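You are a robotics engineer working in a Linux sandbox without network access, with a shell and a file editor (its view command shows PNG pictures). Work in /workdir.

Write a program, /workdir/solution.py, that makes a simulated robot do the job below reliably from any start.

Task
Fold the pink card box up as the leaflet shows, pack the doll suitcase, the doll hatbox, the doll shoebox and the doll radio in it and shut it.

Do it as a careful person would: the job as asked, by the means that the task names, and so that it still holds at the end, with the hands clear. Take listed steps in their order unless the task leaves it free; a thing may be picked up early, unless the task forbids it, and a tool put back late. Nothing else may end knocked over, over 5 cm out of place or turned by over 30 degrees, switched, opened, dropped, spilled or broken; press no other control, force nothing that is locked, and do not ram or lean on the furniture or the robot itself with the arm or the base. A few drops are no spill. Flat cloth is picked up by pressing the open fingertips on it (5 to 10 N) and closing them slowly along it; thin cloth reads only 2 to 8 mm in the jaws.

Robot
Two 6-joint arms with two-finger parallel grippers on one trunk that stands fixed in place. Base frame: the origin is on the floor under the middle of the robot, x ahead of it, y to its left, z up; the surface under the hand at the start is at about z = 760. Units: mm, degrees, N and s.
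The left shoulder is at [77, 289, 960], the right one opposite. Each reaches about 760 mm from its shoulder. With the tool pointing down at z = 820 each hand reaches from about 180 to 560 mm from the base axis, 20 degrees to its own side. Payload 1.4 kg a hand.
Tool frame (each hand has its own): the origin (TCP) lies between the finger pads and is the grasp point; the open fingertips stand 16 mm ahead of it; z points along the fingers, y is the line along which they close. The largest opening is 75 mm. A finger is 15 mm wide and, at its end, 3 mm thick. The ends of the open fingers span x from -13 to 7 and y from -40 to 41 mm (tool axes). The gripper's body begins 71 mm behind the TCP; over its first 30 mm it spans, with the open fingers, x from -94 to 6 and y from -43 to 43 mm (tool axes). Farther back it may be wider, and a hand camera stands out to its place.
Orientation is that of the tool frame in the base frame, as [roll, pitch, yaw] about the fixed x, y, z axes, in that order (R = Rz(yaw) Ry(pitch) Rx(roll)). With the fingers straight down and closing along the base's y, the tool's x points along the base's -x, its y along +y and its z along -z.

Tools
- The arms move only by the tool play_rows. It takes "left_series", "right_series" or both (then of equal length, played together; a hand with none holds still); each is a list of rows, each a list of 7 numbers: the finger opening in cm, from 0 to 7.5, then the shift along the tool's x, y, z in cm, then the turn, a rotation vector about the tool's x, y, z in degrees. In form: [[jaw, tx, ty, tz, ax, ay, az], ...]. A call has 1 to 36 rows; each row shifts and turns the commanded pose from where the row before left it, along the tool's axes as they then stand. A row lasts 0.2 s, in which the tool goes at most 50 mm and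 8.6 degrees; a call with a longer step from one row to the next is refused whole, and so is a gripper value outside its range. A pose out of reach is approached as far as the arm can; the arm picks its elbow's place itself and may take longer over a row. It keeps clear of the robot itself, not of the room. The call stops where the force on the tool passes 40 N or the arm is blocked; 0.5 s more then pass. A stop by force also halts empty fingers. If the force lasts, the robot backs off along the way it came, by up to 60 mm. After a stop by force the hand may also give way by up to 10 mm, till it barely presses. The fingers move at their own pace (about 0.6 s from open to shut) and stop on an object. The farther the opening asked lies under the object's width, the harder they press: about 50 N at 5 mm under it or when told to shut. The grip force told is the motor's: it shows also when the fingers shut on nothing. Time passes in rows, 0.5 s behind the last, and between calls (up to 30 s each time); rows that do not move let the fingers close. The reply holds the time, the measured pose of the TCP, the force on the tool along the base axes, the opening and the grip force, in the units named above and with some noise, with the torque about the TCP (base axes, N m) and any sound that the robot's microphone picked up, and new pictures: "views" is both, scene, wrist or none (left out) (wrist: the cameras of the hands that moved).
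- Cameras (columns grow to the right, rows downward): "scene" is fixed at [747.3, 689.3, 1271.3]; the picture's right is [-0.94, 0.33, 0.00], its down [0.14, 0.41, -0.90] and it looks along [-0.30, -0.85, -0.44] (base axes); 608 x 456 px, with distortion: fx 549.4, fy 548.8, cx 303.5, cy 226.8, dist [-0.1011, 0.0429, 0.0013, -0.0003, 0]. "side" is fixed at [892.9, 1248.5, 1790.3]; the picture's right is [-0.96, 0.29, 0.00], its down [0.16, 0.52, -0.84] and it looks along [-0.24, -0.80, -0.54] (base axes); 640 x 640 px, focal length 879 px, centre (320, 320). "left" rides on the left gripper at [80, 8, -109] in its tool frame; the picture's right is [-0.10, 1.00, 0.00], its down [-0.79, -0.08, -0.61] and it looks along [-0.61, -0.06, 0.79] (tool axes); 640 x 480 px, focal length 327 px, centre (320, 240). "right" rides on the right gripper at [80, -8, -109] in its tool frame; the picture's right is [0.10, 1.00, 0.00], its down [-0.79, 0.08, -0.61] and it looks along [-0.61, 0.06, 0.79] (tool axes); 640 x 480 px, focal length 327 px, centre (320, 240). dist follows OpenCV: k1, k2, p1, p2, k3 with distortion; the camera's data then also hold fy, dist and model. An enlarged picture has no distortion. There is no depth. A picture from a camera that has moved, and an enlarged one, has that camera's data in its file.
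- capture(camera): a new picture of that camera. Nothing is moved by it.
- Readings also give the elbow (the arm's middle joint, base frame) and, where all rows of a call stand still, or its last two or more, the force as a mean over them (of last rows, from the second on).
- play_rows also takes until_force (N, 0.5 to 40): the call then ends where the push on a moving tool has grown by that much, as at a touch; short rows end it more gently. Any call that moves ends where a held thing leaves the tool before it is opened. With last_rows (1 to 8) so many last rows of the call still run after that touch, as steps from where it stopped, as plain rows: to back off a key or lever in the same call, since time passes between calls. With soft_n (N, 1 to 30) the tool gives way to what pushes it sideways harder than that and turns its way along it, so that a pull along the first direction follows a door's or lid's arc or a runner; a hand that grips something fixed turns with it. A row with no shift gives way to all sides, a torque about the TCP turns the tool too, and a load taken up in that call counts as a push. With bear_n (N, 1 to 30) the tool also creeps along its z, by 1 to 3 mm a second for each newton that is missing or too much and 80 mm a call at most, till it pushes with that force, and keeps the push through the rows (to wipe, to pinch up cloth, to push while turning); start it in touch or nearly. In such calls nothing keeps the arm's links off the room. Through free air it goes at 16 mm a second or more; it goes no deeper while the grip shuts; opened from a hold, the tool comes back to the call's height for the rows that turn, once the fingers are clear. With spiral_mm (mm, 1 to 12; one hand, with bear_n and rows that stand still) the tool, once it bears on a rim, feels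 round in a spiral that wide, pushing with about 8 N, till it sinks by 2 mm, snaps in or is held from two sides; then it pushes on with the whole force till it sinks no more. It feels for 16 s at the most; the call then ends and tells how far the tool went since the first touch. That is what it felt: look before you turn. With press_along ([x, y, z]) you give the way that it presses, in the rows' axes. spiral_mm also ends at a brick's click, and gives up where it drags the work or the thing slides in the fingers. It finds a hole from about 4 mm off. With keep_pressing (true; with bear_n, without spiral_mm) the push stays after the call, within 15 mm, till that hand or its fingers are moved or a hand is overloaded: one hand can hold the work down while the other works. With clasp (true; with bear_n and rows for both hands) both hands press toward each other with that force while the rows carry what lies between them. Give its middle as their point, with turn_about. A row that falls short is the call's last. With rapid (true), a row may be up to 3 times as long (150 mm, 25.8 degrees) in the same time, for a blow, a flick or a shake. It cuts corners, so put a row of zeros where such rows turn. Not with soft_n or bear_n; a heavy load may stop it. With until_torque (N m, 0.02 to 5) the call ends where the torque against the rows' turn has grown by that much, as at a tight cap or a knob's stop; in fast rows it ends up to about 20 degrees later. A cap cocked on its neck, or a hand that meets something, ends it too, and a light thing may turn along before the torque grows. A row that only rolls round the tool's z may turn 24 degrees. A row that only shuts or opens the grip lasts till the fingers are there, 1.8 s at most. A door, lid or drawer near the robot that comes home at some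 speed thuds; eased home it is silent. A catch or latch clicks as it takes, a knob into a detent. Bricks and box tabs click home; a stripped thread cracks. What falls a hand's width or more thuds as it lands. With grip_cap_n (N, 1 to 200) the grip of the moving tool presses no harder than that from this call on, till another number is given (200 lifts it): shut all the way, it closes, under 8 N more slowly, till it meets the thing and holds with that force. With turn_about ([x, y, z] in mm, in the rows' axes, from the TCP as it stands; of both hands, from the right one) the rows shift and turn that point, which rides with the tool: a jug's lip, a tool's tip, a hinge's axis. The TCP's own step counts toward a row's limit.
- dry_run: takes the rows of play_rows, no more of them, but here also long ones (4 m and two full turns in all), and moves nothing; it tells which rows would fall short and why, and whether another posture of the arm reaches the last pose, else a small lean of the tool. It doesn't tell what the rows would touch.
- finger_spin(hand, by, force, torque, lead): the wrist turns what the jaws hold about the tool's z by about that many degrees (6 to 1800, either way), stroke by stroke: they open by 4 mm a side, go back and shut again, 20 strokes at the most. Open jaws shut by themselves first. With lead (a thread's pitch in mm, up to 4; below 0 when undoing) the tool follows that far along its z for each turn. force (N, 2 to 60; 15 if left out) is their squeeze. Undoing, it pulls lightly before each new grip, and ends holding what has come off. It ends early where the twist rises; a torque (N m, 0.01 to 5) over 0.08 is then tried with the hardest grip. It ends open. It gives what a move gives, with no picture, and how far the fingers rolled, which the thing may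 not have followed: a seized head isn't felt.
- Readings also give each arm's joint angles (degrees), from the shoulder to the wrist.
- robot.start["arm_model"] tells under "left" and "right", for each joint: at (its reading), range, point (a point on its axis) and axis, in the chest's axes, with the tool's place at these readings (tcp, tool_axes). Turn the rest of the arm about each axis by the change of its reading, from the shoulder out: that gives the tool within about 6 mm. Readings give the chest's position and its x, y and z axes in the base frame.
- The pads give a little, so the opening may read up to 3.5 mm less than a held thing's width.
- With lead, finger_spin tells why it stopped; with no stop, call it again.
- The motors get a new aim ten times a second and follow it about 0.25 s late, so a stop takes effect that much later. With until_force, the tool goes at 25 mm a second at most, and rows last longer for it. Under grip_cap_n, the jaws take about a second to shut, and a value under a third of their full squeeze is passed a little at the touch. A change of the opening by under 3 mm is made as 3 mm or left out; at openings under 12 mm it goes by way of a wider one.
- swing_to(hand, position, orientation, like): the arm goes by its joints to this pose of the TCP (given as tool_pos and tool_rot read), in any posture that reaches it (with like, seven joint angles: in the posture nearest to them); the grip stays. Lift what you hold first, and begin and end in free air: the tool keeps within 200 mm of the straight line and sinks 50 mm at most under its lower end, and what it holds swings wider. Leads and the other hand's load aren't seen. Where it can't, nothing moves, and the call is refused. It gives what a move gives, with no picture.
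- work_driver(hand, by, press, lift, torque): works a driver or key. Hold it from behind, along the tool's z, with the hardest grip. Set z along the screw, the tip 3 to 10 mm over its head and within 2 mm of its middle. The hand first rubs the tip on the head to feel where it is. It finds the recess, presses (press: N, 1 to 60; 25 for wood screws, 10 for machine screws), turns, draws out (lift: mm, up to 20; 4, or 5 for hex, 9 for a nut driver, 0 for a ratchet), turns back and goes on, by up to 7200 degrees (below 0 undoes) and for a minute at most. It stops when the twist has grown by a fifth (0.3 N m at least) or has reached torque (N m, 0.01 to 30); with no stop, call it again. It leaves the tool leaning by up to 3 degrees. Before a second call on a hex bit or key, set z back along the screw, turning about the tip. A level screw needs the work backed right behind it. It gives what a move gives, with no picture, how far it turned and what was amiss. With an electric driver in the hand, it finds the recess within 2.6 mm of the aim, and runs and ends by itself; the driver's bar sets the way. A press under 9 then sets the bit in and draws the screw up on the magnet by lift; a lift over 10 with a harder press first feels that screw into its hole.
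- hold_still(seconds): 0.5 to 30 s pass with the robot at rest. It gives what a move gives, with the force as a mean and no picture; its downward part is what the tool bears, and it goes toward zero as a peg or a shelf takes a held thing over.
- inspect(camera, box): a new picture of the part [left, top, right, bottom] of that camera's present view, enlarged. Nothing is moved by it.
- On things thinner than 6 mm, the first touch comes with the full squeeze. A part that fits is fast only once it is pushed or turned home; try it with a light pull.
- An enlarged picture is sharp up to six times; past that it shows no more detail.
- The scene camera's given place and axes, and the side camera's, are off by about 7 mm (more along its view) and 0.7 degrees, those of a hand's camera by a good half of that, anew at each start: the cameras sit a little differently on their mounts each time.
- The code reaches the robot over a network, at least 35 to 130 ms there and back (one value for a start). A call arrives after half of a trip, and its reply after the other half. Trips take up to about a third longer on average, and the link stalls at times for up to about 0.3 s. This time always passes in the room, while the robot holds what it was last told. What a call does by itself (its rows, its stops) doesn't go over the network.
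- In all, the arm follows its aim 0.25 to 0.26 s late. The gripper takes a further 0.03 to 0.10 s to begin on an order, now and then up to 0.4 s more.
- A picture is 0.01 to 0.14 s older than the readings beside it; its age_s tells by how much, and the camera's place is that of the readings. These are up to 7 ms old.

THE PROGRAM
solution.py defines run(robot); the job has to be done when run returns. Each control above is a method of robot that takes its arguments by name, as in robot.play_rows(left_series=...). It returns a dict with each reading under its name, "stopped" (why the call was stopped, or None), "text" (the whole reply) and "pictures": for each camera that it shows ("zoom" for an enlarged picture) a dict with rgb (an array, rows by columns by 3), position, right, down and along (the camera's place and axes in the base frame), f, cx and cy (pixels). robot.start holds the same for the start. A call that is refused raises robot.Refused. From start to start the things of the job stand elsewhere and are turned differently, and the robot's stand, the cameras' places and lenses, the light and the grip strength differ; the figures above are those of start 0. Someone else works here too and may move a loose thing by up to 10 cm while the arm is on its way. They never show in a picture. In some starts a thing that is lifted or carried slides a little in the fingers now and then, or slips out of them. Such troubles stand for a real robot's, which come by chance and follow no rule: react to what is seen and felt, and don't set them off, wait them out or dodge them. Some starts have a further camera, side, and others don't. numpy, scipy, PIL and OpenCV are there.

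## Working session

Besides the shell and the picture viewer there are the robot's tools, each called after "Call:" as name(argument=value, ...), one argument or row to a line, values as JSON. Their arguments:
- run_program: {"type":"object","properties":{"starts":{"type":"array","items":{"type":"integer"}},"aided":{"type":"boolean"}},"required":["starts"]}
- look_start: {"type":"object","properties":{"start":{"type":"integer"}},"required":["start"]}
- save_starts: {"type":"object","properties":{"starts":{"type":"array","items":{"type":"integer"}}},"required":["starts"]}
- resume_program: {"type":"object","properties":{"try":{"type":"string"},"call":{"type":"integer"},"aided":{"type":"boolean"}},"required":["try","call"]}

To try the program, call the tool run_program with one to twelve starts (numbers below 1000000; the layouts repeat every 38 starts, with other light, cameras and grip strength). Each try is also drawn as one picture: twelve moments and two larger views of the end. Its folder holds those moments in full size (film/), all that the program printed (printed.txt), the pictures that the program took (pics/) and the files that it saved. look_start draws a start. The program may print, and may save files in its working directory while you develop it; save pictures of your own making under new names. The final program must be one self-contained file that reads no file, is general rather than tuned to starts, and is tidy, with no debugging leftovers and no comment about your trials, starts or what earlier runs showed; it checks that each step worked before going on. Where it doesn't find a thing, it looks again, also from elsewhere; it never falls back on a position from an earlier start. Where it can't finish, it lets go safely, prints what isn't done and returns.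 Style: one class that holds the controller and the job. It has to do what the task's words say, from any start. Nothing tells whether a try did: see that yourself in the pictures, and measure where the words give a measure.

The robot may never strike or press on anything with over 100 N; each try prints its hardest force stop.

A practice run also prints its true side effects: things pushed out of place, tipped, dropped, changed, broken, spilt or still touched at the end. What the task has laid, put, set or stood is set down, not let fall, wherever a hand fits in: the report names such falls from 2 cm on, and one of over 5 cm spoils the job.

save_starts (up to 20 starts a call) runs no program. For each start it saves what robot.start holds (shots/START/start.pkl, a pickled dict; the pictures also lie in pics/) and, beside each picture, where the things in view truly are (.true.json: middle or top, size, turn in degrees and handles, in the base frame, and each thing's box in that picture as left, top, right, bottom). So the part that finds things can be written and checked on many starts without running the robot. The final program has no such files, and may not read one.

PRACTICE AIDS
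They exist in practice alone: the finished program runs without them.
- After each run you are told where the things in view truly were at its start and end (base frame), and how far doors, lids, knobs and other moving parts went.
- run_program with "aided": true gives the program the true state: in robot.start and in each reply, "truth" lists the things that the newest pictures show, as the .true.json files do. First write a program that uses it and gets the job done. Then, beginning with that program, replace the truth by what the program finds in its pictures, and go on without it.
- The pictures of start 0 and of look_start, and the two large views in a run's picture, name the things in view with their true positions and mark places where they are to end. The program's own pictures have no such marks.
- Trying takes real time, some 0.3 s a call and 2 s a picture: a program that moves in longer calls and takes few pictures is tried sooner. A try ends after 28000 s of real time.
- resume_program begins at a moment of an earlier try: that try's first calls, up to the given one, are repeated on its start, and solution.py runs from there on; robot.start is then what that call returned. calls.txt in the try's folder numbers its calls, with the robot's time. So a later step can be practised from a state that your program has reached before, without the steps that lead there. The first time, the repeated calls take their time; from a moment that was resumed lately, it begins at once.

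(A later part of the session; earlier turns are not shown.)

```bash
cd /workdir/src; cat a_geom.py
```

```text
"""Folds the pink card box, packs the four doll things in it and shuts it.

Lengths are in mm, angles in degrees. The box frame has its origin on the table under the middle of the
box's bottom, x to the box's right, y toward its lid and z up.
"""
import re
from contextlib import suppress
from copy import copy
from functools import lru_cache, reduce
from itertools import permutations, product
from types import SimpleNamespace

import cv2
import numpy as np
from scipy import ndimage
from scipy.spatial.transform import Rotation

TABLE = 760.0
X, Y, Z = np.eye(3)


def turn(vector):
    """Rotation matrices of rotation vectors."""
    vector = np.asarray(vector, float)
    return Rotation.from_rotvec(vector.reshape(-1, 3), degrees=True).as_matrix().reshape(vector.shape + (3,))


def about(axis, angle):
    """Rotation matrices of angles about one axis."""
    cross = np.cross(np.eye(3), axis)
    return np.eye(3) + np.multiply.outer(sin(angle), cross) + np.multiply.outer(1 - cos(angle), cross @ cross)


def turn_of(matrix):
    return Rotation.from_matrix(matrix).as_rotvec(degrees=True)


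def apply(matrix, vector):
    return (matrix @ np.asarray(vector, float)[..., None])[..., 0]


def unit(vector):
    return vector / np.maximum(np.linalg.norm(vector, axis=-1, keepdims=True), 1e-9)


def sin(angle):
    return np.sin(np.radians(angle))


def cos(angle):
    return np.cos(np.radians(angle))


def atan2(y, x):
    return np.degrees(np.arctan2(y, x))


def acos(value):
    return np.degrees(np.arccos(np.clip(value, -1, 1)))


def varied(move, **changes):
    return SimpleNamespace(**vars(move) | changes)


def variant(move, number):
    """One of a move's variants."""
    return varied(move, **{name: value[number] for name, value in vars(move).items()
                           if isinstance(value, np.ndarray) and len(value) == len(move.merit)})


# ---------------------------------------------------------------- the arms

SIDE = {'left': 1, 'right': -1}
OTHER = {'left': 'right', 'right': 'left'}
LIMITS = np.array([[-148, 173], [-88, 118], [2, 175], [-88, 88], [2, 178], [-118, 118.]])
FLANGE = np.array([[0, 0, 1], [0, 1, 0], [-1, 0, 0.]])
DOWN = np.diag([-1., 1, -1])
UPPER, FORE, WRIST, HAND = 264.0, 252.24, 74.0, np.array([44, 0, 166.3])
FORE_BEND, TIP = 13.76, np.array([.75, 0, 15.5])
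STIFFNESS = np.array([80, 80, 80, 10, 10, 10.])  # N m for a radian
GIVE = 195  # how far the tool may be sent beyond what it touches before the arm counts as blocked
MOUNT = {hand: (np.array([[-.0976 * s, .9952, 0], [-.787, -.0772 * s, -.6122], [-.6093, -.0597 * s, .7907]]).T,
                np.array([80, 7.8 * s, -109.4])) for hand, s in SIDE.items()}


def arm_foot(hand):
    return np.array([60, 300. * SIDE[hand], 960])


def chain(hand, q):
    """The tool's place and axes, and a point on and the direction of each joint's axis."""
    q, s = np.asarray(q, float), SIDE[hand]
    plane = about(Z, -s * q[..., 0])
    out, across = plane[..., 0], plane[..., 1]
    slope = q[..., 1] + q[..., 2] - 90
    pitch = slope + q[..., 3]
    points = [arm_foot(hand) + 0 * out]
    for length, dip in ((20, 0 * slope), (UPPER, q[..., 1] - 90), (FORE, slope - FORE_BEND), (WRIST, pitch)):
        points.append(points[-1] + length * (cos(dip)[..., None] * out - sin(dip)[..., None] * Z))
    wrist = plane @ about(Y, pitch)
    axes = wrist @ about(Z, s * (q[..., 4] - 90)) @ about(X, -s * q[..., 5]) @ FLANGE
    directions = [-s * plane[..., 2], across, across, across, s * wrist[..., 2], -s * axes[..., 2]]
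    return points[-1] + axes @ HAND, axes, np.stack(points + points[-1:], -2), np.stack(directions, -2)


def forward(hand, q):
    return chain(hand, q)[:2]


def inverse(hand, place, axes):
    """Joint angles for tool poses, and how far they stay inside the arm's reach and limits."""
    s = SIDE[hand]
    wrist = place - axes @ HAND - arm_foot(hand)
    far = np.hypot(wrist[..., 0], wrist[..., 1])
    east, north = wrist[..., :1] / far[..., None], wrist[..., 1:2] / far[..., None]
    out, across, up = east * axes[..., 0, :] + north * axes[..., 1, :], east * axes[..., 1, :] - north * axes[..., 0, :], axes[..., 2, :]
    level = np.hypot(out[..., 2], up[..., 2]) + 1e-9
    ahead, down = out[..., 2] / level, -up[..., 2] / level
    r, z = far - 20 - WRIST * ahead, wrist[..., 2] + WRIST * down
    span = np.hypot(r, z)
    elbow = 180 + FORE_BEND - acos((UPPER ** 2 + FORE ** 2 - span ** 2) / (2 * UPPER * FORE))
    shoulder = 90 - atan2(z, r) - acos((UPPER ** 2 + span ** 2 - FORE ** 2) / (2 * UPPER * span))
    roll = atan2(across[..., 0] / level, -down * out[..., 0] - ahead * up[..., 0])
    q = np.stack([-s * atan2(wrist[..., 1], wrist[..., 0]), shoulder, elbow, atan2(down, ahead) - shoulder - elbow + 90,
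                  90 + s * atan2(across[..., 2], level), -s * roll], -1)
    return q, np.minimum(joint_room(q), UPPER + FORE - span)


def jacobian(hand, q, point):
    """Metres that a point of the tool goes for a radian of each joint."""
    _, _, points, directions = chain(hand, q)
    return np.cross(directions, point - points) / 1000


def shift_by(hand, q, change):
    """How far a change of the joints takes the tool."""
    return np.linalg.norm(forward(hand, q + change)[0] - forward(hand, q)[0], axis=-1)


def joint_room(q):
    return np.minimum(q - LIMITS[:, 0], LIMITS[:, 1] - q).min(-1)


def finger_points(side, opening):
    """Corners of slices through one finger, in the tool frame."""
    slices = ((15.5, -5, 2.2), (8, -13, 3.6), (0, -22, 5), (-13, -39, 7), (-26, -58, 12), (-45, -95, 20), (-65, -95, 23))
    return np.array([[[x, side * (opening / 2 + y), z] for x, y in ((6.5, 0), (6.5, thick), (back, thick), (back, 0))]
                     for z, back, thick in slices])


def finger_tip(side, opening):
    return TIP + np.multiply.outer(side * opening / 2, Y)


@lru_cache(64)
def hand_balls(opening):
    """Balls [x, y, z, radius] that outline the hand, in the tool frame."""
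    balls = []
    for side in (1, -1):
        slices = finger_points(side, opening)
        for upper, lower in zip(slices[:-1], slices[1:]):
            for u in (0, .5):
                a, b, c, d = upper + u * (lower - upper)
                count = int((a[0] - d[0]) / 9) + 2
                balls += [[*p, 0] for p in np.r_[np.linspace(a, d, count), np.linspace(b, c, count)]]
    balls += [[x, y, -80, 15] for x in np.linspace(-82, -8, 5) for y in np.linspace(-30, 30, 4)]
    balls += [[-44, 0, z, 33] for z in (-110, -135, -166)]
    balls += [[x, 0, -124, 14] for x in (0, 20, 40, 60)] + [[90, 0, -117, 27]]
    return np.array(balls)


def link_balls(points, directions, side):
    """Balls that outline the wrist with its motor, the forearm and the upper arm."""
    shares = [(3, 0, 42), (3, .5, 38), (3, 1, 38)] + [(k, u, 44) for k in (1, 2) for u in (.4, .6, .8)] + \
             [(2, 0, 52), (2, .2, 50)]
    centres = [points[..., k, :] * (1 - u) + points[..., k + 1, :] * u for k, u, _ in shares]
    centres += [points[..., 4, :] + side * out * directions[..., 4, :] for out in (45, 70)]
    return np.stack(centres, -2), np.array([radius for _, _, radius in shares] + [38, 38.])


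def foremost(axes, direction, depth=99.):
    """The point of a finger's pad that lies farthest in a direction, among those near its lowest point."""
    x, z = [6.5, 6.5, -5, -13, -22, -39], [-20, 15.5, 15.5, 8, 0, -13]
    share = np.linspace(0, 5, 61)
    outline = np.c_[np.interp(share, range(6), x), 0 * share, np.interp(share, range(6), z)]
    placed = outline @ np.swapaxes(axes, -1, -2)
    near = placed[..., 2] <= placed[..., 2].min(-1, keepdims=True) + depth
    return outline[np.where(near, placed @ direction, -np.inf).argmax(-1)]


# The largest parts of a hand, for rough checks: [x, y, z, radius].
BULK = np.array([[-44, 0, -90, 55], [90, 0, -117, 37], [-44, 0, -170, 50], [-40, 0, -35, 20]])
# How far each ball of an arm may be off when the fingertips are where they should be.
LOOSE = np.r_[np.clip(.06 * (15.5 - hand_balls(0)[:, 2]), 0, 8), [8] * 13]


# ---------------------------------------------------------------- the box

def box_panels():
    """name: parent, a point on the crease, its direction, the outline (anticlockwise), its cut edges."""
    def mirror(outline):
        return [(-x, y) for x, y in outline][::-1]

    def both(half):
        return half + mirror(half)

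    panels = {
        'base': (None, (0, 0), (1, 0), both([(96.5, -71.5), (96.5, 71.5)]), []),
        'front': ('base', (0, -71.5), (-1, 0), both([(98, -119.5), (98, -71.5)]), [0, 2]),
        'top': ('front', (0, -119.5), (-1, 0), both([(93.5, -126.4), (93.5, -119.5)]), []),
        'inner': ('top', (0, -126.4), (-1, 0), both([(90.4, -172.9), (93.5, -126.4)]), [0, 2]),
        'back': ('base', (0, 71.5), (1, 0), both([(96.3, 71.5), (96.3, 119.5)]), [0, 2]),
        'lid': ('back', (0, 119.5), (1, 0), both([(92, 119.5), (92, 253.2)]), []),
        'flap': ('lid', (0, 253.2), (1, 0), both([(87, 253.2), (75.3, 293.5)]), [0, 1, 2])}
    for tag, s in (('R', 1), ('L', -1)):
        for name, parent, point, axis, outline, cuts in (
                ('side', 'base', (96.5, 0), (0, -1), [(96.5, -68.3), (144.6, -68.3), (144.6, 68.3), (96.5, 68.3)], [1]),
                ('ear', 'side' + tag, (0, -68.3), (-1, 0),
                 [(99.6, -68.3), (99.6, -128.3), (132.8, -128.3), (142.9, -108), (142.9, -68.3)], [0, 1, 2, 3]),
                ('rear', 'side' + tag, (0, 68.3), (1, 0),
                 [(99.6, 68.3), (142.9, 68.3), (142.9, 104), (132.8, 124), (99.6, 124)], [1, 2, 3, 4]),
                ('wing', 'lid', (92, 0), (0, -1),
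                 [(92, 125), (99, 126), (107, 131), (115.5, 141), (124, 153), (132, 170), (132, 231.4), (92, 247)],
                 [1, 2, 3, 4, 5, 6])):
            if s < 0:
                outline, cuts = mirror(outline), [(len(outline) - 2 - i) % len(outline) for i in cuts]
            panels[name + tag] = (parent, (s * point[0], point[1]), (axis[0], s * axis[1]), outline, cuts)
    return {name: (parent, np.array([*point, 1.5]), np.array([*axis, 0.]), np.array(outline, float), cuts)
            for name, (parent, point, axis, outline, cuts) in panels.items()}


PANELS = box_panels()
NAMES = list(PANELS)
NUMBER = {name: k for k, name in enumerate(NAMES)}
TORQUE = 190.0  # N mm that it takes to fold a long crease
MIDDLE, RIM = ((-60, -55), (60, 55)), ((-30, -68), (30, -67))


def carriers(name):
    """The panels whose creases move this one."""
    return [name] + carriers(PANELS[name][0]) if PANELS[name][0] else []


CARRIED = np.array([[other in carriers(name) for other in NAMES] for name in NAMES])


def panel_frames(angles):
    """Turn and shift that take each panel from the flat blank to its place in the box frame."""
    turns = turn(np.array([panel[2] for panel in PANELS.values()]) * np.asarray(angles)[:, None])
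    axes, shifts = [np.eye(3)], [np.zeros(3)]
    for k, (parent, point, *_) in list(enumerate(PANELS.values()))[1:]:
        axes.append(axes[NUMBER[parent]] @ turns[k])
        shifts.append(axes[NUMBER[parent]] @ (point - turns[k] @ point) + shifts[NUMBER[parent]])
    return np.array(axes), np.array(shifts)


def edge_samples(step=4):
    """Rows [panel, x, y, outward x, outward y] along the blank's cut edges."""
    rows = []
    for k, (name, (_, _, _, outline, cuts)) in enumerate(PANELS.items()):
        edges = [(outline[i], outline[(i + 1) % len(outline)]) for i in cuts]
        if name == 'base':
            for x0, x1 in ((34.5, 71.1), (-71.1, -34.5)):
                edges += [((x0, -62.8), (x1, -62.8)), ((x1, -67.5), (x0, -67.5))]
        if name == 'inner':
            edges += [((x0, y), (x1, y)) for x0, x1, y in ((-90.4, -71, -172.9), (-68, -38, -175.7), (-35, 35, -172.9),
                                                           (38, 68, -175.7), (71, 90.4, -172.9))]
        for a, b in np.array(edges, float).reshape(-1, 2, 2):
            count, along = max(1, int(np.linalg.norm(b - a) / step)), unit(b - a)
            rows += [[k, *(a + (b - a) * (i + .5) / count), along[1], -along[0]] for i in range(count)]
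    return np.array(rows)


EDGES = edge_samples()


def outside(name, flat):
    """How far points of the flat blank lie outside a panel's outline (below zero: inside)."""
    outline = PANELS[name][3]
    along = unit(np.roll(outline, -1, 0) - outline)
    normals = np.c_[along[:, 1], -along[:, 0]]
    return (flat[..., :2] @ normals.T - (outline * normals).sum(1)).max(-1)


def card_samples(step=18):
    """Rows [panel, x, y] spread over the blank."""
    rows = []
    for k, (name, (*_, outline, _)) in enumerate(PANELS.items()):
        lines = [np.linspace(low, high, int((high - low) / step) + 2) for low, high in zip(outline.min(0), outline.max(0))]
        grid = np.array(list(product(*lines)))
        rows += [[k, *point] for point in (*grid[outside(name, grid) < .1], *outline)]
    return np.unique(rows, axis=0)


CARD = card_samples()


def card_points(frames):
    k = CARD[:, 0].astype(int)
    return apply(frames[0][k], np.c_[CARD[:, 1:], 0 * k + 1.5]) + frames[1][k]


def tilted(frames, angle):
    """The panels' frames when the box rides on its front edge."""
    swing, edge = about(X, angle), -73 * Y
    return swing @ frames[0], (frames[1] - edge) @ swing.T + edge


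def panel_gap(frames, name, points):
    """Distance of points of the box frame from a panel."""
    k = NUMBER[name]
    flat = (points - frames[1][k]) @ frames[0][k]
    beside, above = outside(name, flat), abs(flat[..., 2] - 1.5) - 1.5
    return np.hypot(np.maximum(beside, 0), np.maximum(above, 0)) + np.minimum(np.maximum(beside, above), 0)


def card_between(frames, eye, points, own, upto=.995):
    """Whether the ray from the eye to each point meets a panel other than its own."""
    met = np.zeros(len(points), bool)
    for k, name in enumerate(NAMES):
        start = (eye - frames[1][k]) @ frames[0][k]
        ray = (points - eye) @ frames[0][k]
        share = (1.5 - start[2]) / np.where(abs(ray[:, 2]) < 1e-9, 1e-9, ray[:, 2])
        met |= (outside(name, start + share[:, None] * ray) < 0) & (share > 0) & (share < upto) & (own != k)
    return met


# ---------------------------------------------------------------- the things to pack

# name: size and hue
ITEMS = {'suitcase': ((60, 42, 18), 180), 'hatbox': ((44, 44, 18), 275), 'shoebox': ((50, 30, 18), 48), 'radio': ((52, 30, 17), 0)}
STOWAGE = np.array([[-84, -54], [84, 62]])  # the part of the box's bottom that its wings and flap leave free


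def item_outline(name):
    """Points around an item's foot and top, from the middle of its foot."""
    angles = np.arange(0, 360, 15)
    ring = np.c_[cos(angles), sin(angles)]
    ring = ring if name == 'hatbox' else ring / abs(ring).max(1, keepdims=True)
    return np.array([[*point, z] for point in ring / 2 for z in (0, 1)]) * ITEMS[name][0]


def item_points(name, pose):
    """An item's outline in the base frame. Its pose is x, y, yaw and the height of its foot over the table."""
    return in_room(pose[None], item_outline(name))[0] + pose[3] * Z


# ---------------------------------------------------------------- the room

CELL, CORNER, CELLS = 5, np.array([0, -800, TABLE]), np.array([220, 290, 80])
GROUND = np.stack(np.meshgrid(*map(np.arange, CELLS[:2]), 0, indexing='ij'), -1)[:, :, 0] * CELL + CORNER
LEVELS = (0, 12, 25, 45, 70, 100, 140, 190, 250, 330)
BEAM, MAST = np.array([[-120, -435, 792], [178, 435, 862]]), 45
AFAR = np.min([np.linalg.norm(GROUND - arm_foot(hand), axis=-1) for hand in SIDE], 0)  # from the nearer arm's foot


def cells(points):
    """Indices of the room's grid for points of the base frame."""
    return tuple(np.clip((points[..., i] - CORNER[i]) / CELL + .5, 0, CELLS[i] - 1).astype(np.intp) for i in range(points.shape[-1]))


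def inside(mask):
    """How far each cell of the ground lies inside a mask."""
    return CELL * cv2.distanceTransform(np.uint8(mask), cv2.DIST_L2, 5).clip(0, 200)


def distance_field(heights):
    """Each cell's distance from the robot's beam and mast and from things of these heights on the table."""
    z = CELL * np.arange(CELLS[2], dtype=np.float32)
    beside = np.linalg.norm(GROUND[..., :2] - np.clip(GROUND[..., :2], *BEAM[:, :2]), axis=-1).astype(np.float32)
    squares = beside[..., None] ** 2 + np.float32(z - np.clip(z, *BEAM[:, 2] - TABLE)) ** 2
    squares = np.minimum(squares, np.float32(np.linalg.norm(GROUND[..., :2], axis=-1, keepdims=True) - MAST).clip(0) ** 2)
    for lower, upper in zip(LEVELS[:-1], LEVELS[1:]):
        squares = np.minimum(squares, inside(heights <= lower)[..., None] ** 2 + np.maximum(z - upper, 0) ** 2)
    return np.sqrt(squares)


def in_room(poses, points):
    """Where points of the box frame lie in the base frame, for each of many poses of the box."""
    places = np.tensordot(about(Z, poses[:, 2]), points, ([2], [-1]))
    return np.moveaxis(places, 1, -1) + np.c_[poses[:, :2], 0 * poses[:, 0] + TABLE].reshape(-1, *[1] * (points.ndim - 1), 3)


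# ---------------------------------------------------------------- pictures

def project(picture, points):
    """Pixels of points given in the camera's axes."""
    x, y = (points[..., i] / np.maximum(points[..., 2], 1) for i in (0, 1))
    if picture.get('dist') is not None:
        k1, k2, p1, p2, k3 = picture['dist']
        r2 = np.minimum(x * x + y * y, 1.5)
        gain = 1 + k1 * r2 + k2 * r2 ** 2 + k3 * r2 ** 3
        x, y = x * gain + 2 * p1 * x * y + p2 * (r2 + 2 * x * x), y * gain + p1 * (r2 + 2 * y * y) + 2 * p2 * x * y
    return np.stack([picture['f'] * x + picture['cx'], picture.get('fy', picture['f']) * y + picture['cy']], -1)


def told_camera(picture):
    u, _, v = np.linalg.svd(np.array([picture['right'], picture['down'], picture['along']], float).T)
    return u @ v, np.array(picture['position'], float)


def white_of(image):
    """The colour that grey things have in a picture."""
    light = image.max(2)
    greys = image[(np.ptp(image, axis=2) < .2 * light) & (light > 80) & (light < 250)]
    return np.median(greys / greys.mean(1, keepdims=True), 0) if len(greys) > 500 else np.ones(3, np.float32)


def card_colour(image):
    """Which pixels have the colour of the card."""
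    green, blue = (image[..., i] / np.maximum(image[..., 0], 1) for i in (1, 2))
    return (green > .45) & (green < .86) & (blue - green > -.03) & (blue - green < .15) & (image[..., 0] > 22)


def tinted(image, hue, card):
    """Which pixels have about this hue. Where the card shows, a red has to be stronger than its pink."""
    hues, strength, light = np.moveaxis(cv2.cvtColor(image, cv2.COLOR_RGB2HSV), -1, 0)
    return (abs((hues - hue + 180) % 360 - 180) < 17) & (strength > np.where(card * (hue < 20), .55, .2)) & (light > 35)


def disc(radius):
    return cv2.getStructuringElement(cv2.MORPH_ELLIPSE, (2 * radius + 1, 2 * radius + 1))


def grown(mask, *radii):
    """A mask or an image, widened by each of these radii in turn (below zero: narrowed)."""
    mask = np.float32(mask)
    for radius in radii:
        mask = (cv2.dilate if radius > 0 else cv2.erode)(mask, disc(abs(radius)))
    return mask


def lookup(view, image, points):
    """An image of a view's size, sampled where a grid of points of the base frame shows. Zero out of sight."""
    seen = (points - view.eye) @ view.axes
    pixels = np.where(seen[..., 2:] > 40, project(view.picture, seen), -9)
    return sample(cv2.copyMakeBorder(np.float32(image), 1, 1, 1, 1, cv2.BORDER_CONSTANT), pixels + 1)


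def silhouette(view, points, parts, shrink=1):
    """The pixels that some convex solids cover. Parts tells the solid that each point belongs to."""
    seen = (points - view.eye) @ view.axes
    pixels = np.int32(np.clip((project(view.picture, seen) + .5) / shrink - .5, -2000, 2000) * 16)
    mask = np.zeros(np.array(view.free.shape) // shrink, np.uint8)
    for part in np.unique(parts[seen[:, 2] > 15]):
        cv2.fillConvexPoly(mask, cv2.convexHull(pixels[(parts == part) & (seen[:, 2] > 15)]), 1, shift=4)
    return mask > 0


def weighed(view, votes, place, shrink):
    """A view in which each pixel's vote weighs as much as its area at a place."""
    size = np.array(view.free.shape[::-1]) // shrink
    weights = np.float32(votes * view.free)[:size[1] * shrink, :size[0] * shrink]
    area = (shrink * np.linalg.norm(view.eye - place) / view.picture['f']) ** 2
    return varied(view, shrink=shrink, weights=area * cv2.resize(weights, size.tolist(), interpolation=cv2.INTER_AREA))


def cover(views, points, parts):
    return sum(view.weights[silhouette(view, points, parts, view.shrink)].sum() for view in views)


def matches(views, masks):
    """For each cell of the ground, the share of the views that show it in their masks, a little above the table."""
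    seen, matching = np.moveaxis(sum(lookup(view, np.dstack([view.free, view.free & mask]), GROUND + 10 * Z)
                                     for view, mask in zip(views, masks)), -1, 0)
    return matching / (seen + .5)


def climb(score, start, steps, halvings):
    """The best score near a start, and where it is found."""
    value, place, steps = score(start), start, np.diag(steps)
    for _ in range(halvings + 1):
        old = None
        while old != value:
            old = value
            for step in (*steps, *-steps):
                value, place = max((value, place), (score(place + step), place + step), key=lambda pair: pair[0])
        steps = steps / 2
    return value, place


def sample(image, pixels):
    pixels = pixels.astype(np.float32)
    return cv2.remap(image, pixels[..., 0], pixels[..., 1], cv2.INTER_LINEAR, borderMode=cv2.BORDER_REPLICATE)


def fingertip(grey, guess, reach=30):
    """The pixel of a dark finger's apex near a guess, or None."""
    zoom, (x0, y0) = 4, (guess - reach).astype(int)
    grey = grey[y0:y0 + int(2.4 * reach), x0:x0 + 2 * reach].astype(np.float32)
    grey = cv2.GaussianBlur(cv2.resize(grey, None, fx=zoom, fy=zoom, interpolation=cv2.INTER_CUBIC), (0, 0), 2)
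    level = (np.percentile(grey, 2) + np.percentile(grey, 60)) / 2
    for _ in range(2):
        dark = cv2.morphologyEx((grey < level).astype(np.uint8), cv2.MORPH_OPEN, np.ones((9, 9), np.uint8))
        _, labels, stats, _ = cv2.connectedComponentsWithStats(dark)
        rooted = [k for k in np.unique(labels[-1]) if k]
        if not rooted:
            return None
        rows, columns = np.nonzero(labels == max(rooted, key=lambda k: stats[k, 4]))
        top = rows.min()
        if not 3 * zoom <= top < len(grey) - 6 * zoom:
            return None
        middle = columns[rows < top + 3 * zoom].mean()
        j = int(middle)
        level = (grey[top + 3 * zoom:top + 5 * zoom, j].mean()
                 + np.median(grey[max(0, top - 5 * zoom):top - 2 * zoom, max(0, j - 8):j + 8])) / 2
    return np.array([x0 + (middle + .5) / zoom - .5, y0 + top / zoom - .5])
```

```bash
cd /workdir/src; sed -n 1,470p c_job.py
```

```text
    # ------------------------------------------------------------ choosing poses

    def options(self, hand, move, count):
        """The best of a move's variants that this hand can do: their numbers, joint readings and merits."""
        q, room = self.joints(hand, move.places, move.axes)
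        room = room.min(1)
        merit, reached = move.merit + .3 * np.minimum(room, 18), np.nonzero(room > 5)[0]
        for failed in self.failed[hand]:
            merit -= 7 * np.exp(-((q[:, 1] - failed) ** 2).sum(1) / 40 ** 2)
        for k, load in getattr(move, 'loads', {}).items():
            extra = self.push(hand, q[reached, k], load)
            give = shift_by(hand, q[reached, k], extra) / GIVE
            merit[reached] -= 12 * np.maximum(give - .8, 0)
            room[reached] *= (give < 1.3) & (joint_room(q[reached, k] + extra) > 2)
        order, slacks = np.argsort(self.random.normal(size=len(room)) * (1 + count / 50) - merit), np.full(len(room), 8.)
        order, found = order[room[order] > 5], np.zeros(0, int)
        for first in range(0, min(len(order), 1500), 4 * count):
            keep = order[first:first + 4 * count]
            for k, (jaw, shape) in enumerate(zip(move.jaws, move.shapes)):
                if len(keep):
                    gaps = self.gaps(hand, q[keep, k], jaw, shape, skip=('arm', *move.skip))
                    slack = np.min([gap for name, gap in gaps.items() if name not in move.touch], 0)
                    slacks[keep] = np.minimum(slacks[keep], slack)
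                    keep = keep[(slack > 1.5) & (np.min(list(gaps.values()), 0) > -3)]
            for k, load in getattr(move, 'loads', {}).items():
                keep = keep[self.beam_gap(hand, q[keep, k] + self.push(hand, q[keep, k], load)) > 4]
            found = np.r_[found, keep]
            if len(found) >= count:
                break
        merit += .5 * (slacks - 8)
        found = found[np.argsort(-merit[found])][:count]
        return found, q[found], merit[found]

    def pins(self, region):
        """A move in which the shut fingers come down between two corners, on flat card or on the front wall's top."""
        axes, merit = self.prods(Y, -8, 25, 9000)[::3] if region == RIM else (self.leans(50, 2500), 0)
        spots = np.c_[self.random.uniform(*region, (len(axes), 2)), np.full(len(axes), 51. if region == RIM else 3.)]
        tips = foremost(axes, -Z) + np.outer(-2 * np.sign(axes[:, 2, 1]), Y)
        under = [name for name in NAMES if panel_gap(self.shape(), name, spots).min() < 5 and (region == RIM or abs(self.angle(name)) < 20)]
        merit = merit - .1 * acos(-axes[:, 2, 2]) * (region != RIM) - .02 * np.linalg.norm(spots[:, :2] - np.mean(region, 0), axis=1)
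        return SimpleNamespace(places=(spots - apply(axes, tips))[:, None] + [30 * Z, 0 * Z], axes=axes[:, None].repeat(2, 1),
                               merit=merit, jaws=[0, 0], touch=('table', *under), skip=(), spot=spots, tip=tips)

    def holds(self, move):
        """Ways to hold the box down during a move."""
        shapes = [self.shape(), *move.shapes[::-max(1, len(move.shapes) // 5)]]
        keys, ways = np.minimum(range(len(shapes)), 1), [self.pins(move.region)]
        if self.hold and np.array_equal(np.clip(self.hold.spot[:2], *move.region), self.hold.spot[:2]):
            ways.insert(0, varied(self.hold, merit=np.array([6.]), places=self.hold.places[None], axes=self.hold.axes[None], kept=True))
        return [varied(way, places=way.places[:, keys], axes=way.axes[:, keys], shapes=shapes, jaws=0 * keys, loads={1: move.press})
                for way in ways]

    def card_clear(self, poses, move):
        """For each pose of the box, whether the card that a move raises stays clear of the things around."""
        points, now = np.array([card_points(shape) for shape in move.shapes[::-2]]), card_points(self.shape())
        points = points[points[..., 2] > now[:, 2] + 12][::3]
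        return (self.field[cells(in_room(poses, points))] > 0).all(1)

    def choose(self, moves, busy=None):
        """The best hand and variant among some moves, its joint readings, and the other hand's hold if one is needed.
        A busy hand stays where it is."""
        choices, pools, best = [], {}, (-np.inf,)
        for move in moves:
            move.axes = np.broadcast_to(move.axes, move.places.shape + (3,))
            for hand in sorted(set(getattr(move, 'hands', SIDE)) - {busy}) * int(self.card_clear(self.x[None, BOX], move)[0]):
                choices += [(merit, hand, move, number, q) for number, q, merit in zip(*self.options(hand, move, 24))]
        for merit, hand, move, number, q in sorted(choices, key=lambda choice: -choice[0]):
            if not hasattr(move, 'region'):
                if not busy or self.apart(hand, q, max(move.jaws), self.reading(busy), 0).min() > 5:
                    return hand, variant(move, number), q, None
                continue
            other = OTHER[hand]
            if (other, id(move)) not in pools:
                ways = [way for way in self.holds(move) if getattr(way, 'hand', other) == other]
                pools[other, id(move)] = [(way, *self.options(other, way, 200 // len(ways))) for way in ways]
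            for way, held, held_q, held_merit in pools[other, id(move)]:
                both = merit + held_merit + 4
                if hasattr(move, 'out'):
                    both -= .06 * abs(np.cross(np.reshape(way.spot, (-1, 3))[held] - move.places[number, 1], move.out)[:, 2])
                alone, rest = both.copy(), np.nonzero(both > best[0] + 1)[0]
                poses = [(k, q[k]) for k in (0, *range(len(q) - 1, 0, -2))] + \
                        [(k, q[k] + self.push(hand, q[k], load)) for k, load in getattr(move, 'loads', {}).items() if k == 1]
                for k, pose in poses:
                    if len(rest):
                        apart = self.apart(hand, pose, move.jaws[k], held_q[rest, min(k, 1)], 0)
                        both[rest] = np.minimum(both[rest], alone[rest] - 4 + .2 * apart)
                        rest = rest[(apart > 5) & (both[rest] > best[0])]
                if len(rest):
                    hold = self.hold if hasattr(way, 'kept') else varied(variant(way, held[rest[both[rest].argmax()]]), hand=other)
                    best = both[rest].max(), hand, variant(move, number), q, hold
        if len(best) == 1:
            raise OutOfReach('no pose of the arms reaches the place')
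        return best[1:]

    def arrange(self, moves, busy=None):
        """Chooses a hand and a variant among some moves, holds the box with the other hand if the move asks for
        that, and brings the hand to the move's first pose."""
        hand, move, q, hold = self.choose(moves, busy)
        self.failed[hand].append(q[1])
        ends = {hand: (q[0], move.jaws[0])}
        if hold is None or hold is not self.hold:
            self.unpin()
            if hold:
                ends[hold.hand] = self.joints(hold.hand, hold.places[0], hold.axes[0])[0], hold.jaws[0]
                self.failed[hold.hand].append(ends[hold.hand][0])
            elif not busy and self.apart(hand, q, 75, self.reading(OTHER[hand]), 75).min() < 25:
                ends[OTHER[hand]] = PARK, self.jaw[OTHER[hand]]
        self.bring(ends)
        if not busy:
            self.confirm()
        if hold:
            self.pin(hold, move.press)
        return hand, move

    def confirm(self):
        pose = self.x[BOX]
        self.look()
        if (abs(self.x[BOX] - pose) > [9, 9, 4]).any():
            raise Moved('the box has moved')

    def bring(self, ends, margin=10):
        """Takes the hands to their joint readings and openings, one after the other, parking one if it is in the way."""
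        orders = [[(hand, *ends[hand]) for hand in order] for order in permutations(ends)]
        parked = {hand: (hand, PARK, self.jaw[hand]) for hand in ends}
        orders += [[parked[order[-1][0]], *order] for order in orders] + \
                  [[parked[step[0]] for step in order] + order for order in orders if len(order) > 1]
        for tries, order in product((0, 60, 400), orders):
            state, ways = {hand: (self.reading(hand), self.opening(hand)) for hand in SIDE}, []
            for hand, end, jaw in order:
                ways.append(self.way_between(hand, state[hand][0], end, max(jaw, state[hand][1]), margin, state[OTHER[hand]], tries))
                state[hand] = end, jaw
                if ways[-1] is None:
                    break
            else:
                for (hand, _, jaw), way in zip(order, ways):
                    self.travel(hand, way, jaw)
                return
        raise Trouble('the arms find no free way')

    def pin(self, hold, press):
        """Presses the box on the table with a force."""
        hand, place, tip = hold.hand, hold.places[1], hold.tip
        if not self.hold:
            self.follow(hand, [place + 8 * Z, place - Z, place - Z, place - Z], hold.axes[1], forces=[0 * Z, -2 * Z, press * Z * .6, press], tip=tip, step=6)
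        if np.linalg.norm(self.force[hand] - press) > 1:
            self.follow(hand, self.tool(hand, self.goal[hand])[0], forces=press, tip=tip)
        self.hold = hold

    def unpin(self):
        hold, self.hold = self.hold, None
        if hold:
            place = self.tool(hold.hand, self.goal[hold.hand])[0]
            self.follow(hold.hand, [place, place + 33 * Z], tip=hold.tip, step=9)



    # ------------------------------------------------------------ folding

    def upright(self, across, lean, pitch=35, count=1500):
        """Tool axes whose fingers close along a level direction and lean toward it, and the finger on that side."""
        side = self.random.choice([-1., 1.], count)
        y = np.outer(side, across)
        pitches = self.random.uniform(-pitch, pitch, count)
        axes = about(np.cross(Z, across), self.random.uniform(*lean, count)) @ about(across, pitches) @ \
            np.stack([np.cross(y, -Z), y, 0 * y - Z], -1)
        return axes, side, -.1 * abs(pitches)

    def edge_stroke(self, name, length, along, top, region, press):
        """A move in which the outer finger's pad leads a panel's free edge from the table up and over."""
        _, point, axis, *_ = PANELS[name]
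        out, angles = np.cross(Z, axis), np.r_[0, 0, np.linspace(np.clip(self.angle(name), 8, 60), 78, 6), 90, 103, 120, 135, 150, 176]
        angles = np.r_[angles[angles < top - 4], top]
        axes, side, merit = self.upright(out, (4, 8))
        jaws = np.interp(angles, [45, 90], [60, 30])
        tips = foremost(axes, -Z)[:, None] + np.multiply.outer(np.outer(side, jaws / 2), Y)
        shift = self.random.uniform(*along, len(axes))
        radial, normal = (np.outer(f(angles), out) + np.outer(g(angles), Z) for f, g in ((cos, sin), (sin, lambda a: -cos(a))))
        path = point + 1.5 * normal + radial * np.where(angles < 82, length, length - 11)[:, None] \
            - np.outer(np.where(angles < 82, np.minimum(length * sin(angles), 7 + angles / 10), 0), Z + .1 * out)
        path[:2] += [5 * out + 30 * Z, 5 * out]
        return SimpleNamespace(places=path + np.outer(shift, abs(axis))[:, None] - apply(axes[:, None], tips), axes=axes[:, None],
                               jaws=jaws, tips=tips, shapes=[self.shape()] * 2 + [self.shape(**{name: a}) for a in angles[2:]],
                               merit=merit - .03 * abs(shift - np.mean(along)), touch=('table', PANELS[name][0], 'base'),
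                               skip=[other for other in NAMES if name in carriers(other)], angles=angles[2:], out=out, length=length,
                               name=name, region=region, press=TORQUE / length * out - 27 * Z, squash=press,
                               loads={1: -3 * TORQUE / length * out, -1: -.8 * press * Z})

    def break_crease(self, hand, move, force):
        """Lifts a panel that lies flat by the friction of a fingertip on its edge, so that it stays ajar."""
        out, tip, length, angle = move.out, move.tips[0], move.length, 0
        self.follow(hand, move.places[1] - 1.5 * Z, move.axes[1], tip=tip)
        self.follow(hand, self.stay(hand), forces=-force * out - 2 * Z, tip=tip)
        start, hinge = self.stay(hand), self.point(hand, tip) - length * out
        for goal in range(12, 80, 9):
            ahead, along, normal = about(np.cross(out, Z), np.array([goal, angle + 4, angle + 94])) @ out
            self.follow(hand, start + length * (ahead - out), forces=TORQUE / length * min(angle / 14 + .5, 1) * normal - force * along, tip=tip, step=2)
            spoke = self.point(hand, tip) - hinge
            angle = atan2(spoke[2], spoke @ out)
            if angle > 34 or spoke @ along < length - 12:
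                break
        self.follow(hand, [self.stay(hand) + 6 * Z, move.places[0] + 20 * Z + 4 * out], move.axes[1], tip=tip, step=6)

    def squash(self, hand, move):
        """Presses a panel that leans inward as far down as it goes, by force and not by way."""
        tip, axes = move.tips[-1], move.axes[-1]
        for share in (.3, .5, .75, 1, 1, 1):
            spoke = self.point(hand, tip) - PANELS[move.name][1]
            angle = 90 + atan2(-spoke @ move.out, spoke[2])
            spot = self.point(hand, tip) + (move.length - 14 - np.hypot(spoke @ move.out, spoke[2])) * (cos(angle) * move.out + sin(angle) * Z)
            slant = min(angle + 20, 170)
            self.follow(hand, spot - axes @ tip, axes, forces=max(share * move.squash, 8) * (cos(slant) * Z - sin(slant) * move.out), tip=tip)
            if angle > 168:
                break

    def fold_flat(self, moves, tries):
        """Pushes a panel up from the table and over, and lets it come back."""
        hand, move = self.arrange(moves)
        force, tip = TORQUE / move.length, move.tips[6]
        if self.angle(move.name) < 3.5:
            self.break_crease(hand, move, (3 + .5 * tries) * force)
            self.look(**{move.name: 8})
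            if self.angle(move.name) < 3.5:
                return
        self.pin(self.hold, -22 * Z)
        self.follow(hand, move.places[1] - Z, move.axes[1], tip=tip, step=6)
        inward = force * np.interp(move.angles, [15, 45, 80, 135], [2.1, 1.8, 1.1, 1])
        upward = force * np.interp(move.angles, [0, 15, 40, 90, 135], [0, .45, .4, 0, -1.3])
        forces, rest = np.outer(upward, Z) - np.outer(inward, move.out), self.angle(move.name)
        if rest > 30:
            forces *= np.clip((move.angles - rest) / (.6 * rest + 30), .1, 1)[:, None]
        if move.squash:
            self.follow(hand, move.places[2:11], jaws=move.jaws[2:11], forces=forces[:9], tip=tip, step=3)
            with suppress(Stopped):
                self.squash(hand, move)
        else:
            self.follow(hand, move.places[2:6], jaws=move.jaws[2:6], forces=forces[:4], tip=tip, step=3)
            self.lead(hand, move.places[6:], .7 * forces[4:], tip, move.jaws[6:])
        clear = move.places[8] + 30 * move.out
< truncated lines 240-249 >
... + axes @ tip - self.point(hand, tip)
                if along_force:
                    miss = unit(force) * (miss @ unit(force))
                self.trace('miss', miss)
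                offset = offset + .8 * np.clip(miss, -10, 10)
                if np.linalg.norm(miss) < (3 if k == len(places) - 1 else 8):
                    break
        return offset

    def grip(self, name, spots, inward, slant, shapes, count=2500, opening=36, pivot=0, **more):
        """A move in which the fingers come over a panel's edge, take it by its faces and go with it through these shapes.
        The panel may do up to a share of its turning as a pivot between the pads."""
        k, side = NUMBER[name], self.random.choice([-1., 1.], count)
        slants, share = self.random.uniform(*slant, count), self.random.random(count)
        y, z = np.outer(side, Z), apply(about(Z, slants), inward)
        axes = np.stack([np.cross(y, z), y, z], -1)
        places = np.c_[spots[0] + np.outer(share, np.subtract(spots[1], spots[0])), np.full(count, 1.5)]
        shapes = [self.shape()] * 2 + shapes
        turns, shifts = np.array([s[0][k] for s in shapes]), np.array([s[1][k] for s in shapes])
        places = places[:, None] - np.eye(len(shapes))[0, :, None] * 45 * z[:, None]
        slip = pivot * self.random.random(count)
        swings = turn(np.multiply.outer(-slip, turn_of(turns @ turns[0].T))) @ turns if pivot else turns
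        return SimpleNamespace(**dict(
            places=apply(turns, places) + shifts, axes=swings @ axes[:, None], jaws=[opening] * 2 + [3] * (len(shapes) - 2),
            shapes=shapes, side=side, merit=-.06 * abs(slants - np.mean(slant)) - 2 * abs(share - .5) - 3 * slip, touch=(), skip=(name,)) | more)

    def take(self, hand, move, force=200):
        self.follow(hand, move.places[1], move.axes[1], step=7)
        return self.clamp(hand, 0, force)

    def let_go(self, hand, opening=36, way=45):
        place, axes = self.tool(hand, self.goal[hand])
        self.clamp(hand, opening)
        self.follow(hand, place - way * axes[:, 2], step=8)

    def tipping_moves(self, top):
        """Moves that tip the rest of the blank up by a side, while its front wall is held down."""
        shapes = [self.shape('front', front=a) for a in np.linspace(0, top, 5)[1:]]
        return [self.grip(name, [(s * 131, 15), (s * 131, 50)], -s * X, (-45, 45), shapes, region=((-22, -92), (22, -83)), press=-22 * Z)
                for name, s in (('sideL', -1), ('sideR', 1))]

    def break_front(self, moves, _):
        """Bends the front wall's crease, so that the wall stays ajar."""
        hand, move = self.arrange(moves)
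        self.take(hand, move)
        self.follow(hand, move.places[2:], move.axes[2:], forces=2.5 * move.axes[2:] @ move.axes[1].T @ Z, step=6)
        self.follow(hand, move.places[-2:0:-1], move.axes[-2:0:-1], step=8)
        self.let_go(hand)
        self.unpin()
        self.look(front=8)

    def touching(self, name, spots, shapes, axes, side=0):
        """Where a fingertip is when its finger just touches a panel's outer face, over these spots of the panel and
        in these shapes, and the points of the panel that it touches. Side names the finger, or is 0 for both."""
        balls, k = hand_balls(0), NUMBER[name]
        finger = balls[(balls[:, 3] == 0) & (balls[:, 2] > -46), :3] - TIP
        mine = np.outer(np.broadcast_to(side, len(axes)), finger[:, 1]) >= 0
        axes, tips, contacts = np.broadcast_to(axes, (len(axes), len(shapes), 3, 3)), [], []
        for i, ((x, y, gap), (turns, shifts)) in enumerate(zip(spots, shapes)):
            flat = finger @ np.swapaxes(axes[:, i], 1, 2) @ turns[k] + [x, y, 0]
            first = np.where((outside(name, flat) < 0) & mine, flat[..., 2], -99).argmax(1)
            contacts.append(flat[np.arange(len(flat)), first])
            tips.append(turns[k] @ [x, y, 0] + shifts[k] - np.outer(contacts[-1][:, 2] + gap, turns[k][:, 2]))
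        return np.stack(tips, 1), np.stack(contacts, 1)

    def ear_move(self, name):
        """A move that swings an ear in and pinches it on its side. Unless the other ear props the side, it is
        pushed near its foot, or the side would tip in and the ear's corner catch on the floor."""
        (sx, sy), wall, start = np.sign(PANELS[name][3][0]), PANELS[name][0], min(self.angle(name), 70)
        propped = max(self.angle(ear + name[-1]) for ear in ('ear', 'rear') if ear != name[:-1]) > 70
        angles = np.r_[start, start, [a for a in (-20, 5, 30, 55, 80, 105, 130, 155, 180) if a > start + 5]]
        heights = np.interp(angles, [80, 130], [28 if propped else 18, 33])
        spots = np.c_[sx * (96.5 + heights), sy * np.interp(angles, [55, 130], [114, 104]), np.r_[12, 12, 0 * angles[3:], -6]]
        shapes = [self.shape(**{name: a, wall: np.interp(a, [30, 105], [88, 92])}) for a in angles]
        axes, side, merit = self.upright(-sx * X, (0, 0), 45, 2000)
        twist = self.random.uniform(-1, 1, (len(axes), 3)) * [20, 25, 50] * self.random.random((len(axes), 1))
        axes = turn(twist[:, None] * np.interp(angles, [30, 105], [1, 0])[:, None]) @ axes[:, None]
        tips, contacts = self.touching(name, spots, shapes, axes, side)
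        high, far = (abs(contacts[..., :2]) - [96.5, 68.3]).T
        tipping = (high / np.maximum(far, 1))[(angles > 0) & (angles < 100)].mean(0)
        merit = .6 * merit - (4 if propped else 20) * tipping - .02 * np.linalg.norm(twist, axis=1)
        jaws = np.clip(98 - sx * tips[..., 0] + np.interp(angles, [30, 55, 80, 180], [-50, -20, 12, -4]), 0, 75)
        places = tips - apply(axes, finger_tip(side[:, None], jaws))
        places[:, 0] += (68 - heights[0]) * Z
        forces = 2 * np.c_[-sx * cos(angles), -sy * sin(angles), 0 * angles] * (angles < 170)[:, None]
        return SimpleNamespace(places=places, axes=axes, openings=jaws, jaws=np.median(jaws, 0), shapes=shapes, merit=merit,
                               touch=(wall,), skip=(name,), forces=forces, name=name, propped=propped,
                               region=((-70, -100), (70, 110)), press=-16 * Z)

    def fold_ear(self, moves, _):
        """Folds an ear so far that it springs back to square."""
        hand, move = self.arrange(moves)
        self.follow(hand, move.places[1], move.axes[1], move.openings[1], step=9)
        self.follow(hand, move.places[2:], move.axes[2:], move.openings[2:], move.forces[2:], step=6)
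        place = move.places[-1] * [0, 1, 1] + np.sign(move.places[-1, 0]) * (89 if move.propped else 96) * X
        self.follow(hand, [place, place + 36 * Z], jaws=12, step=6)
        self.look(**{move.name: 90})

    def steer(self, hand, move, keys):
        """Follows some of a move's poses one by one, and learns how much of its forces the card really takes."""
        forces, share = move.forces, 1
        for k in keys:
            self.follow(hand, move.places[k], move.axes[k], move.jaws[k], share * forces[k], step=5)
            (place, axes), (goal, goal_axes) = self.tool(hand), self.tool(hand, self.goal[hand])
            aside, aside_axes = self.tool(hand, self.goal[hand] + self.push(hand, self.goal[hand], forces[k]))
            ahead, given = (forces[k] @ (p + a @ TIP - goal - goal_axes @ TIP) for p, a in ((place, axes), (aside, aside_axes)))
            share = np.clip(share - .8 * ahead / given, .5, 1.7)
            self.trace('share', share)

    def roll_move(self):
        """A move in which one fingertip stands the front wall up and rolls its top and the inner wall over the
        ears, while the other finger comes down outside the front wall. A wall that has been rolled before is
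        stood up by the outer finger. A key holds the inner fingertip's y and z, the opening, the lean, three creases
        and the force along y and z."""
        axes, side, merit = self.upright(-Y, (-3, 3), 30)
        keys, curl = [], self.angle('top') + self.angle('inner')
        for a in np.linspace(min(self.angle('front') + .5 * curl * (curl < 50), 50), 88, 6):
            place = (-75.5 - 101.4 * cos(a), max(101.4 * sin(a) - np.interp(a, [40, 88], [13, 22]), 2), 0) if curl < 50 else \
                (-1 - 52 * cos(a), max(48 * sin(a) - 7, 2) + 15.6, 75)
            keys.append((*place, 12, a, 0, 0, np.interp(a, [15, 45], [5.5, 2]) + 3 * (curl >= 50), np.interp(a, [15, 45, 88], [1.5, .6, 0])))
        for a, room, lean, jaw in ((25, -20, 14, 66), (45, 0, 16, 56), (65, 15, 18, 46), (85, 18, 20, 37), (105, 12, 20, 0), (118, 2, 14, 0)):
            top = min(a - 12, 90)
            y = -71 + 6.9 * sin(top) + 28 * sin(a) - (3.5 if a < 90 else 1.5) * cos(a)
            keys.append((y, 49.5 + 6.9 * cos(top) + 28 * cos(a) + 1.5 * sin(a), max(y + 73 + room, 0) / cos(lean), lean,
                         90, top, a - top, 5 * max(cos(a), 0), -np.interp(a, [85, 118], [5.5, 8]) * sin(a)))
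            if curl >= 50 and a < 110:
                keys[-1] = (-73 + jaw * cos(lean), 57, jaw, lean, 90, 0, 0, 4, 0) if jaw else (-39, 47, 36, 18, 90, 0, 0, 3, -2)
        y, z, *rest = keys[0]
        keys = np.array([(y - 6, z + 35, *rest), (y - 6, z, *rest), *keys, (-39, 22, 34, 4, 90, 90, 48, 2, -8),
                         (-39, 5, 34, 0, 90, 90, 56, 2, -7), (-39, 75, 34, 0, 90, 90, 90, 0, 0)])
        axes = about(X, keys[:, 3]) @ axes[:, None]
        tips = foremost(axes[:, -1], -Z)[:, None] - np.multiply.outer(np.outer(side, keys[:, 2] / 2), Y)
        shift = self.random.uniform(-45, 45, len(axes))
        places = np.c_[0 * keys[:, 0], keys[:, :2]] + np.outer(shift, X)[:, None] - apply(axes, tips)
        return SimpleNamespace(places=places, axes=axes, jaws=keys[:, 2], merit=merit - .05 * abs(shift), touch=('table',),
                               shapes=[self.shape(front=a, top=b, inner=c) for a, b, c in keys[:, 4:7]], skip=('front', 'top', 'inner'),
                               forces=np.c_[0 * keys[:, 0], keys[:, 7:]], seat=places[:, -1] - [0, 11.5, 75], loads={-2: -23 * Z},
                               region=((-70, 25), (70, 60)) if curl >= 50 else ((-70, 5), (70, 60)), press=-22 * Z)

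    def roll_front(self, moves, _):
        """Rolls the front wall over the ears and seats its tabs."""
        hand, move = self.arrange(moves)
        self.follow(hand, move.places[1], move.axes[1], step=7)
        self.follow(hand, move.places[2:8], move.axes[2:8], move.jaws[2:8], move.forces[2:8], step=6)
        self.steer(hand, move, range(8, 13))
        self.follow(hand, move.places[13:16], move.axes[13:16], move.jaws[13:16], move.forces[13:16])
        self.seat_tabs(hand, move.seat)

    def seat_tabs(self, hand, seat):
        """Pinches the inner wall against the front wall, draws it down with a light grip and presses on its top.
        At the seat the fingertips would stand on the table between the two."""
        for height in (14, 8, 18, 12):
            self.follow(hand, seat + [0, 8, height])
            self.trace('pinch', self.clamp(hand, 0))
            if self.opening(hand) < 11.3:
                break
            self.clamp(hand, 30)
        self.clamp(hand, 0)
        self.clamp(hand, 0, 12)
        with suppress(Stopped):
            self.follow(hand, [self.stay(hand)] * 3, forces=np.outer([-8, -16, -23], Z))
        self.follow(hand, self.stay(hand))
        self.clamp(hand, 28)
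        self.follow(hand, seat + [[0, 2, 16], [0, 0, 70]], step=6)
        self.clamp(hand, 4)
        for force in (6, 12, 18):
            if self.clicks < 2:
                self.follow(hand, seat + [0, .5, 52], forces=-force * Z)
        self.follow(hand, [self.stay(hand), seat + 80 * Z], step=6)
        self.look(front=90, **dict(top=90, inner=90) if self.clicks > 1 else dict(top=70, inner=105))

    def tab_move(self):
        """A move in which the fingers come down on both sides of the rolled front wall."""
        axes, _, merit = self.upright(-Y, (-3, 3), 30)
        shift = self.random.uniform(-40, 40, len(axes))
        seats = np.outer(shift, X) - 67.5 * Y - apply(axes, foremost(axes, -Z))
        return SimpleNamespace(places=seats[:, None] + [[0, 8, 80], [0, 8, 6]], axes=axes[:, None], jaws=[36, 36], shapes=[self.shape()] * 2,
                               seat=seats, loads={1: -23 * Z}, merit=merit - .05 * abs(shift), touch=('base',), skip=('front', 'top', 'inner', 'earL', 'earR'))

    def press_tabs(self, moves, _):
        hand, move = self.arrange(moves)
        self.seat_tabs(hand, move.seat)

    def prods(self, direction, least, best, count=4000):
        """Tool axes in which the shut fingers' tip goes ahead in a level direction, with the tip, the lean of the
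        fingers' leading face and a merit."""
        axes, balls = self.leans(58, count), hand_balls(0)
        tips = foremost(axes, unit(direction - .5 * Z))
        above = (balls[(balls[:, 3] == 0) & (balls[:, 2] < -10), :3] - tips[:, None]) @ np.swapaxes(axes, 1, 2)
        lean = atan2(-above @ direction, above[..., 2]).min(1)
        good = (lean > least) & (above[..., 2].min(1) > 0)
        return axes[good], tips[good], lean[good], -.08 * abs(lean[good] - best) - .06 * acos(-axes[good, 2, 2])

    def back_moves(self, top=88):
        """Moves that lift the lid by a wing."""
        shapes = [self.shape(back=a, lid=6) for a in np.linspace(self.angle('back'), top, 7)[1:]]
        return [self.grip(name, [(s * 117, 168), (s * 117, 205)], -s * X, (-50, 50), shapes, pivot=1, region=MIDDLE, press=-16 * Z)
                for name, s in (('wingL', -1), ('wingR', 1))]

    def break_back(self, moves, _):
        """Lifts the lid and lets it come back, so that it stays ajar."""
        hand, move = self.arrange(moves)
        self.take(hand, move, 12)
        self.follow(hand, move.places[2:], move.axes[2:], forces=[1.7 * turns[NUMBER['lid']][:, 2] for turns, _ in move.shapes[2:]], step=7)
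        self.follow(hand, move.places[-2:3:-1], move.axes[-2:3:-1], step=8)
        self.let_go(hand)
        self.look(back=28, lid=2)

    def on_panel(self, name, y, gap=0., **creases):
        """A point over the middle of a panel's outer face, after changes of the creases."""
        turns, shifts = self.shape(**creases)
        return turns[NUMBER[name]] @ [0, y, -gap] + shifts[NUMBER[name]]

    def lid_move(self):
        """A move in which the shut fingertips go under the lid's end and lead it over, nearly shut."""
        axes, tips, lean, merit = self.prods(-Y, 5, 25, 9000)
        backs = np.linspace(self.angle('back'), 88, 5)
        back, lid, inward = np.array([(backs[0], self.angle('lid'), 22)] * 3 + [(a, max(self.angle('lid'), 10), 24) for a in backs[1:]] +
                                     [(90, 27, 32), (90, 40, 45), (90, 52, 58), (90, 62, 70)], float).T
        total = back + lid
        along, normal = np.c_[0 * back, cos(total), sin(total)], np.c_[0 * back, -sin(total), cos(total)]
        corner = 71.5 * Y + 1.5 * Z + 48 * np.c_[0 * back, cos(back), sin(back)] + 135.5 * along - 3.5 * normal
```

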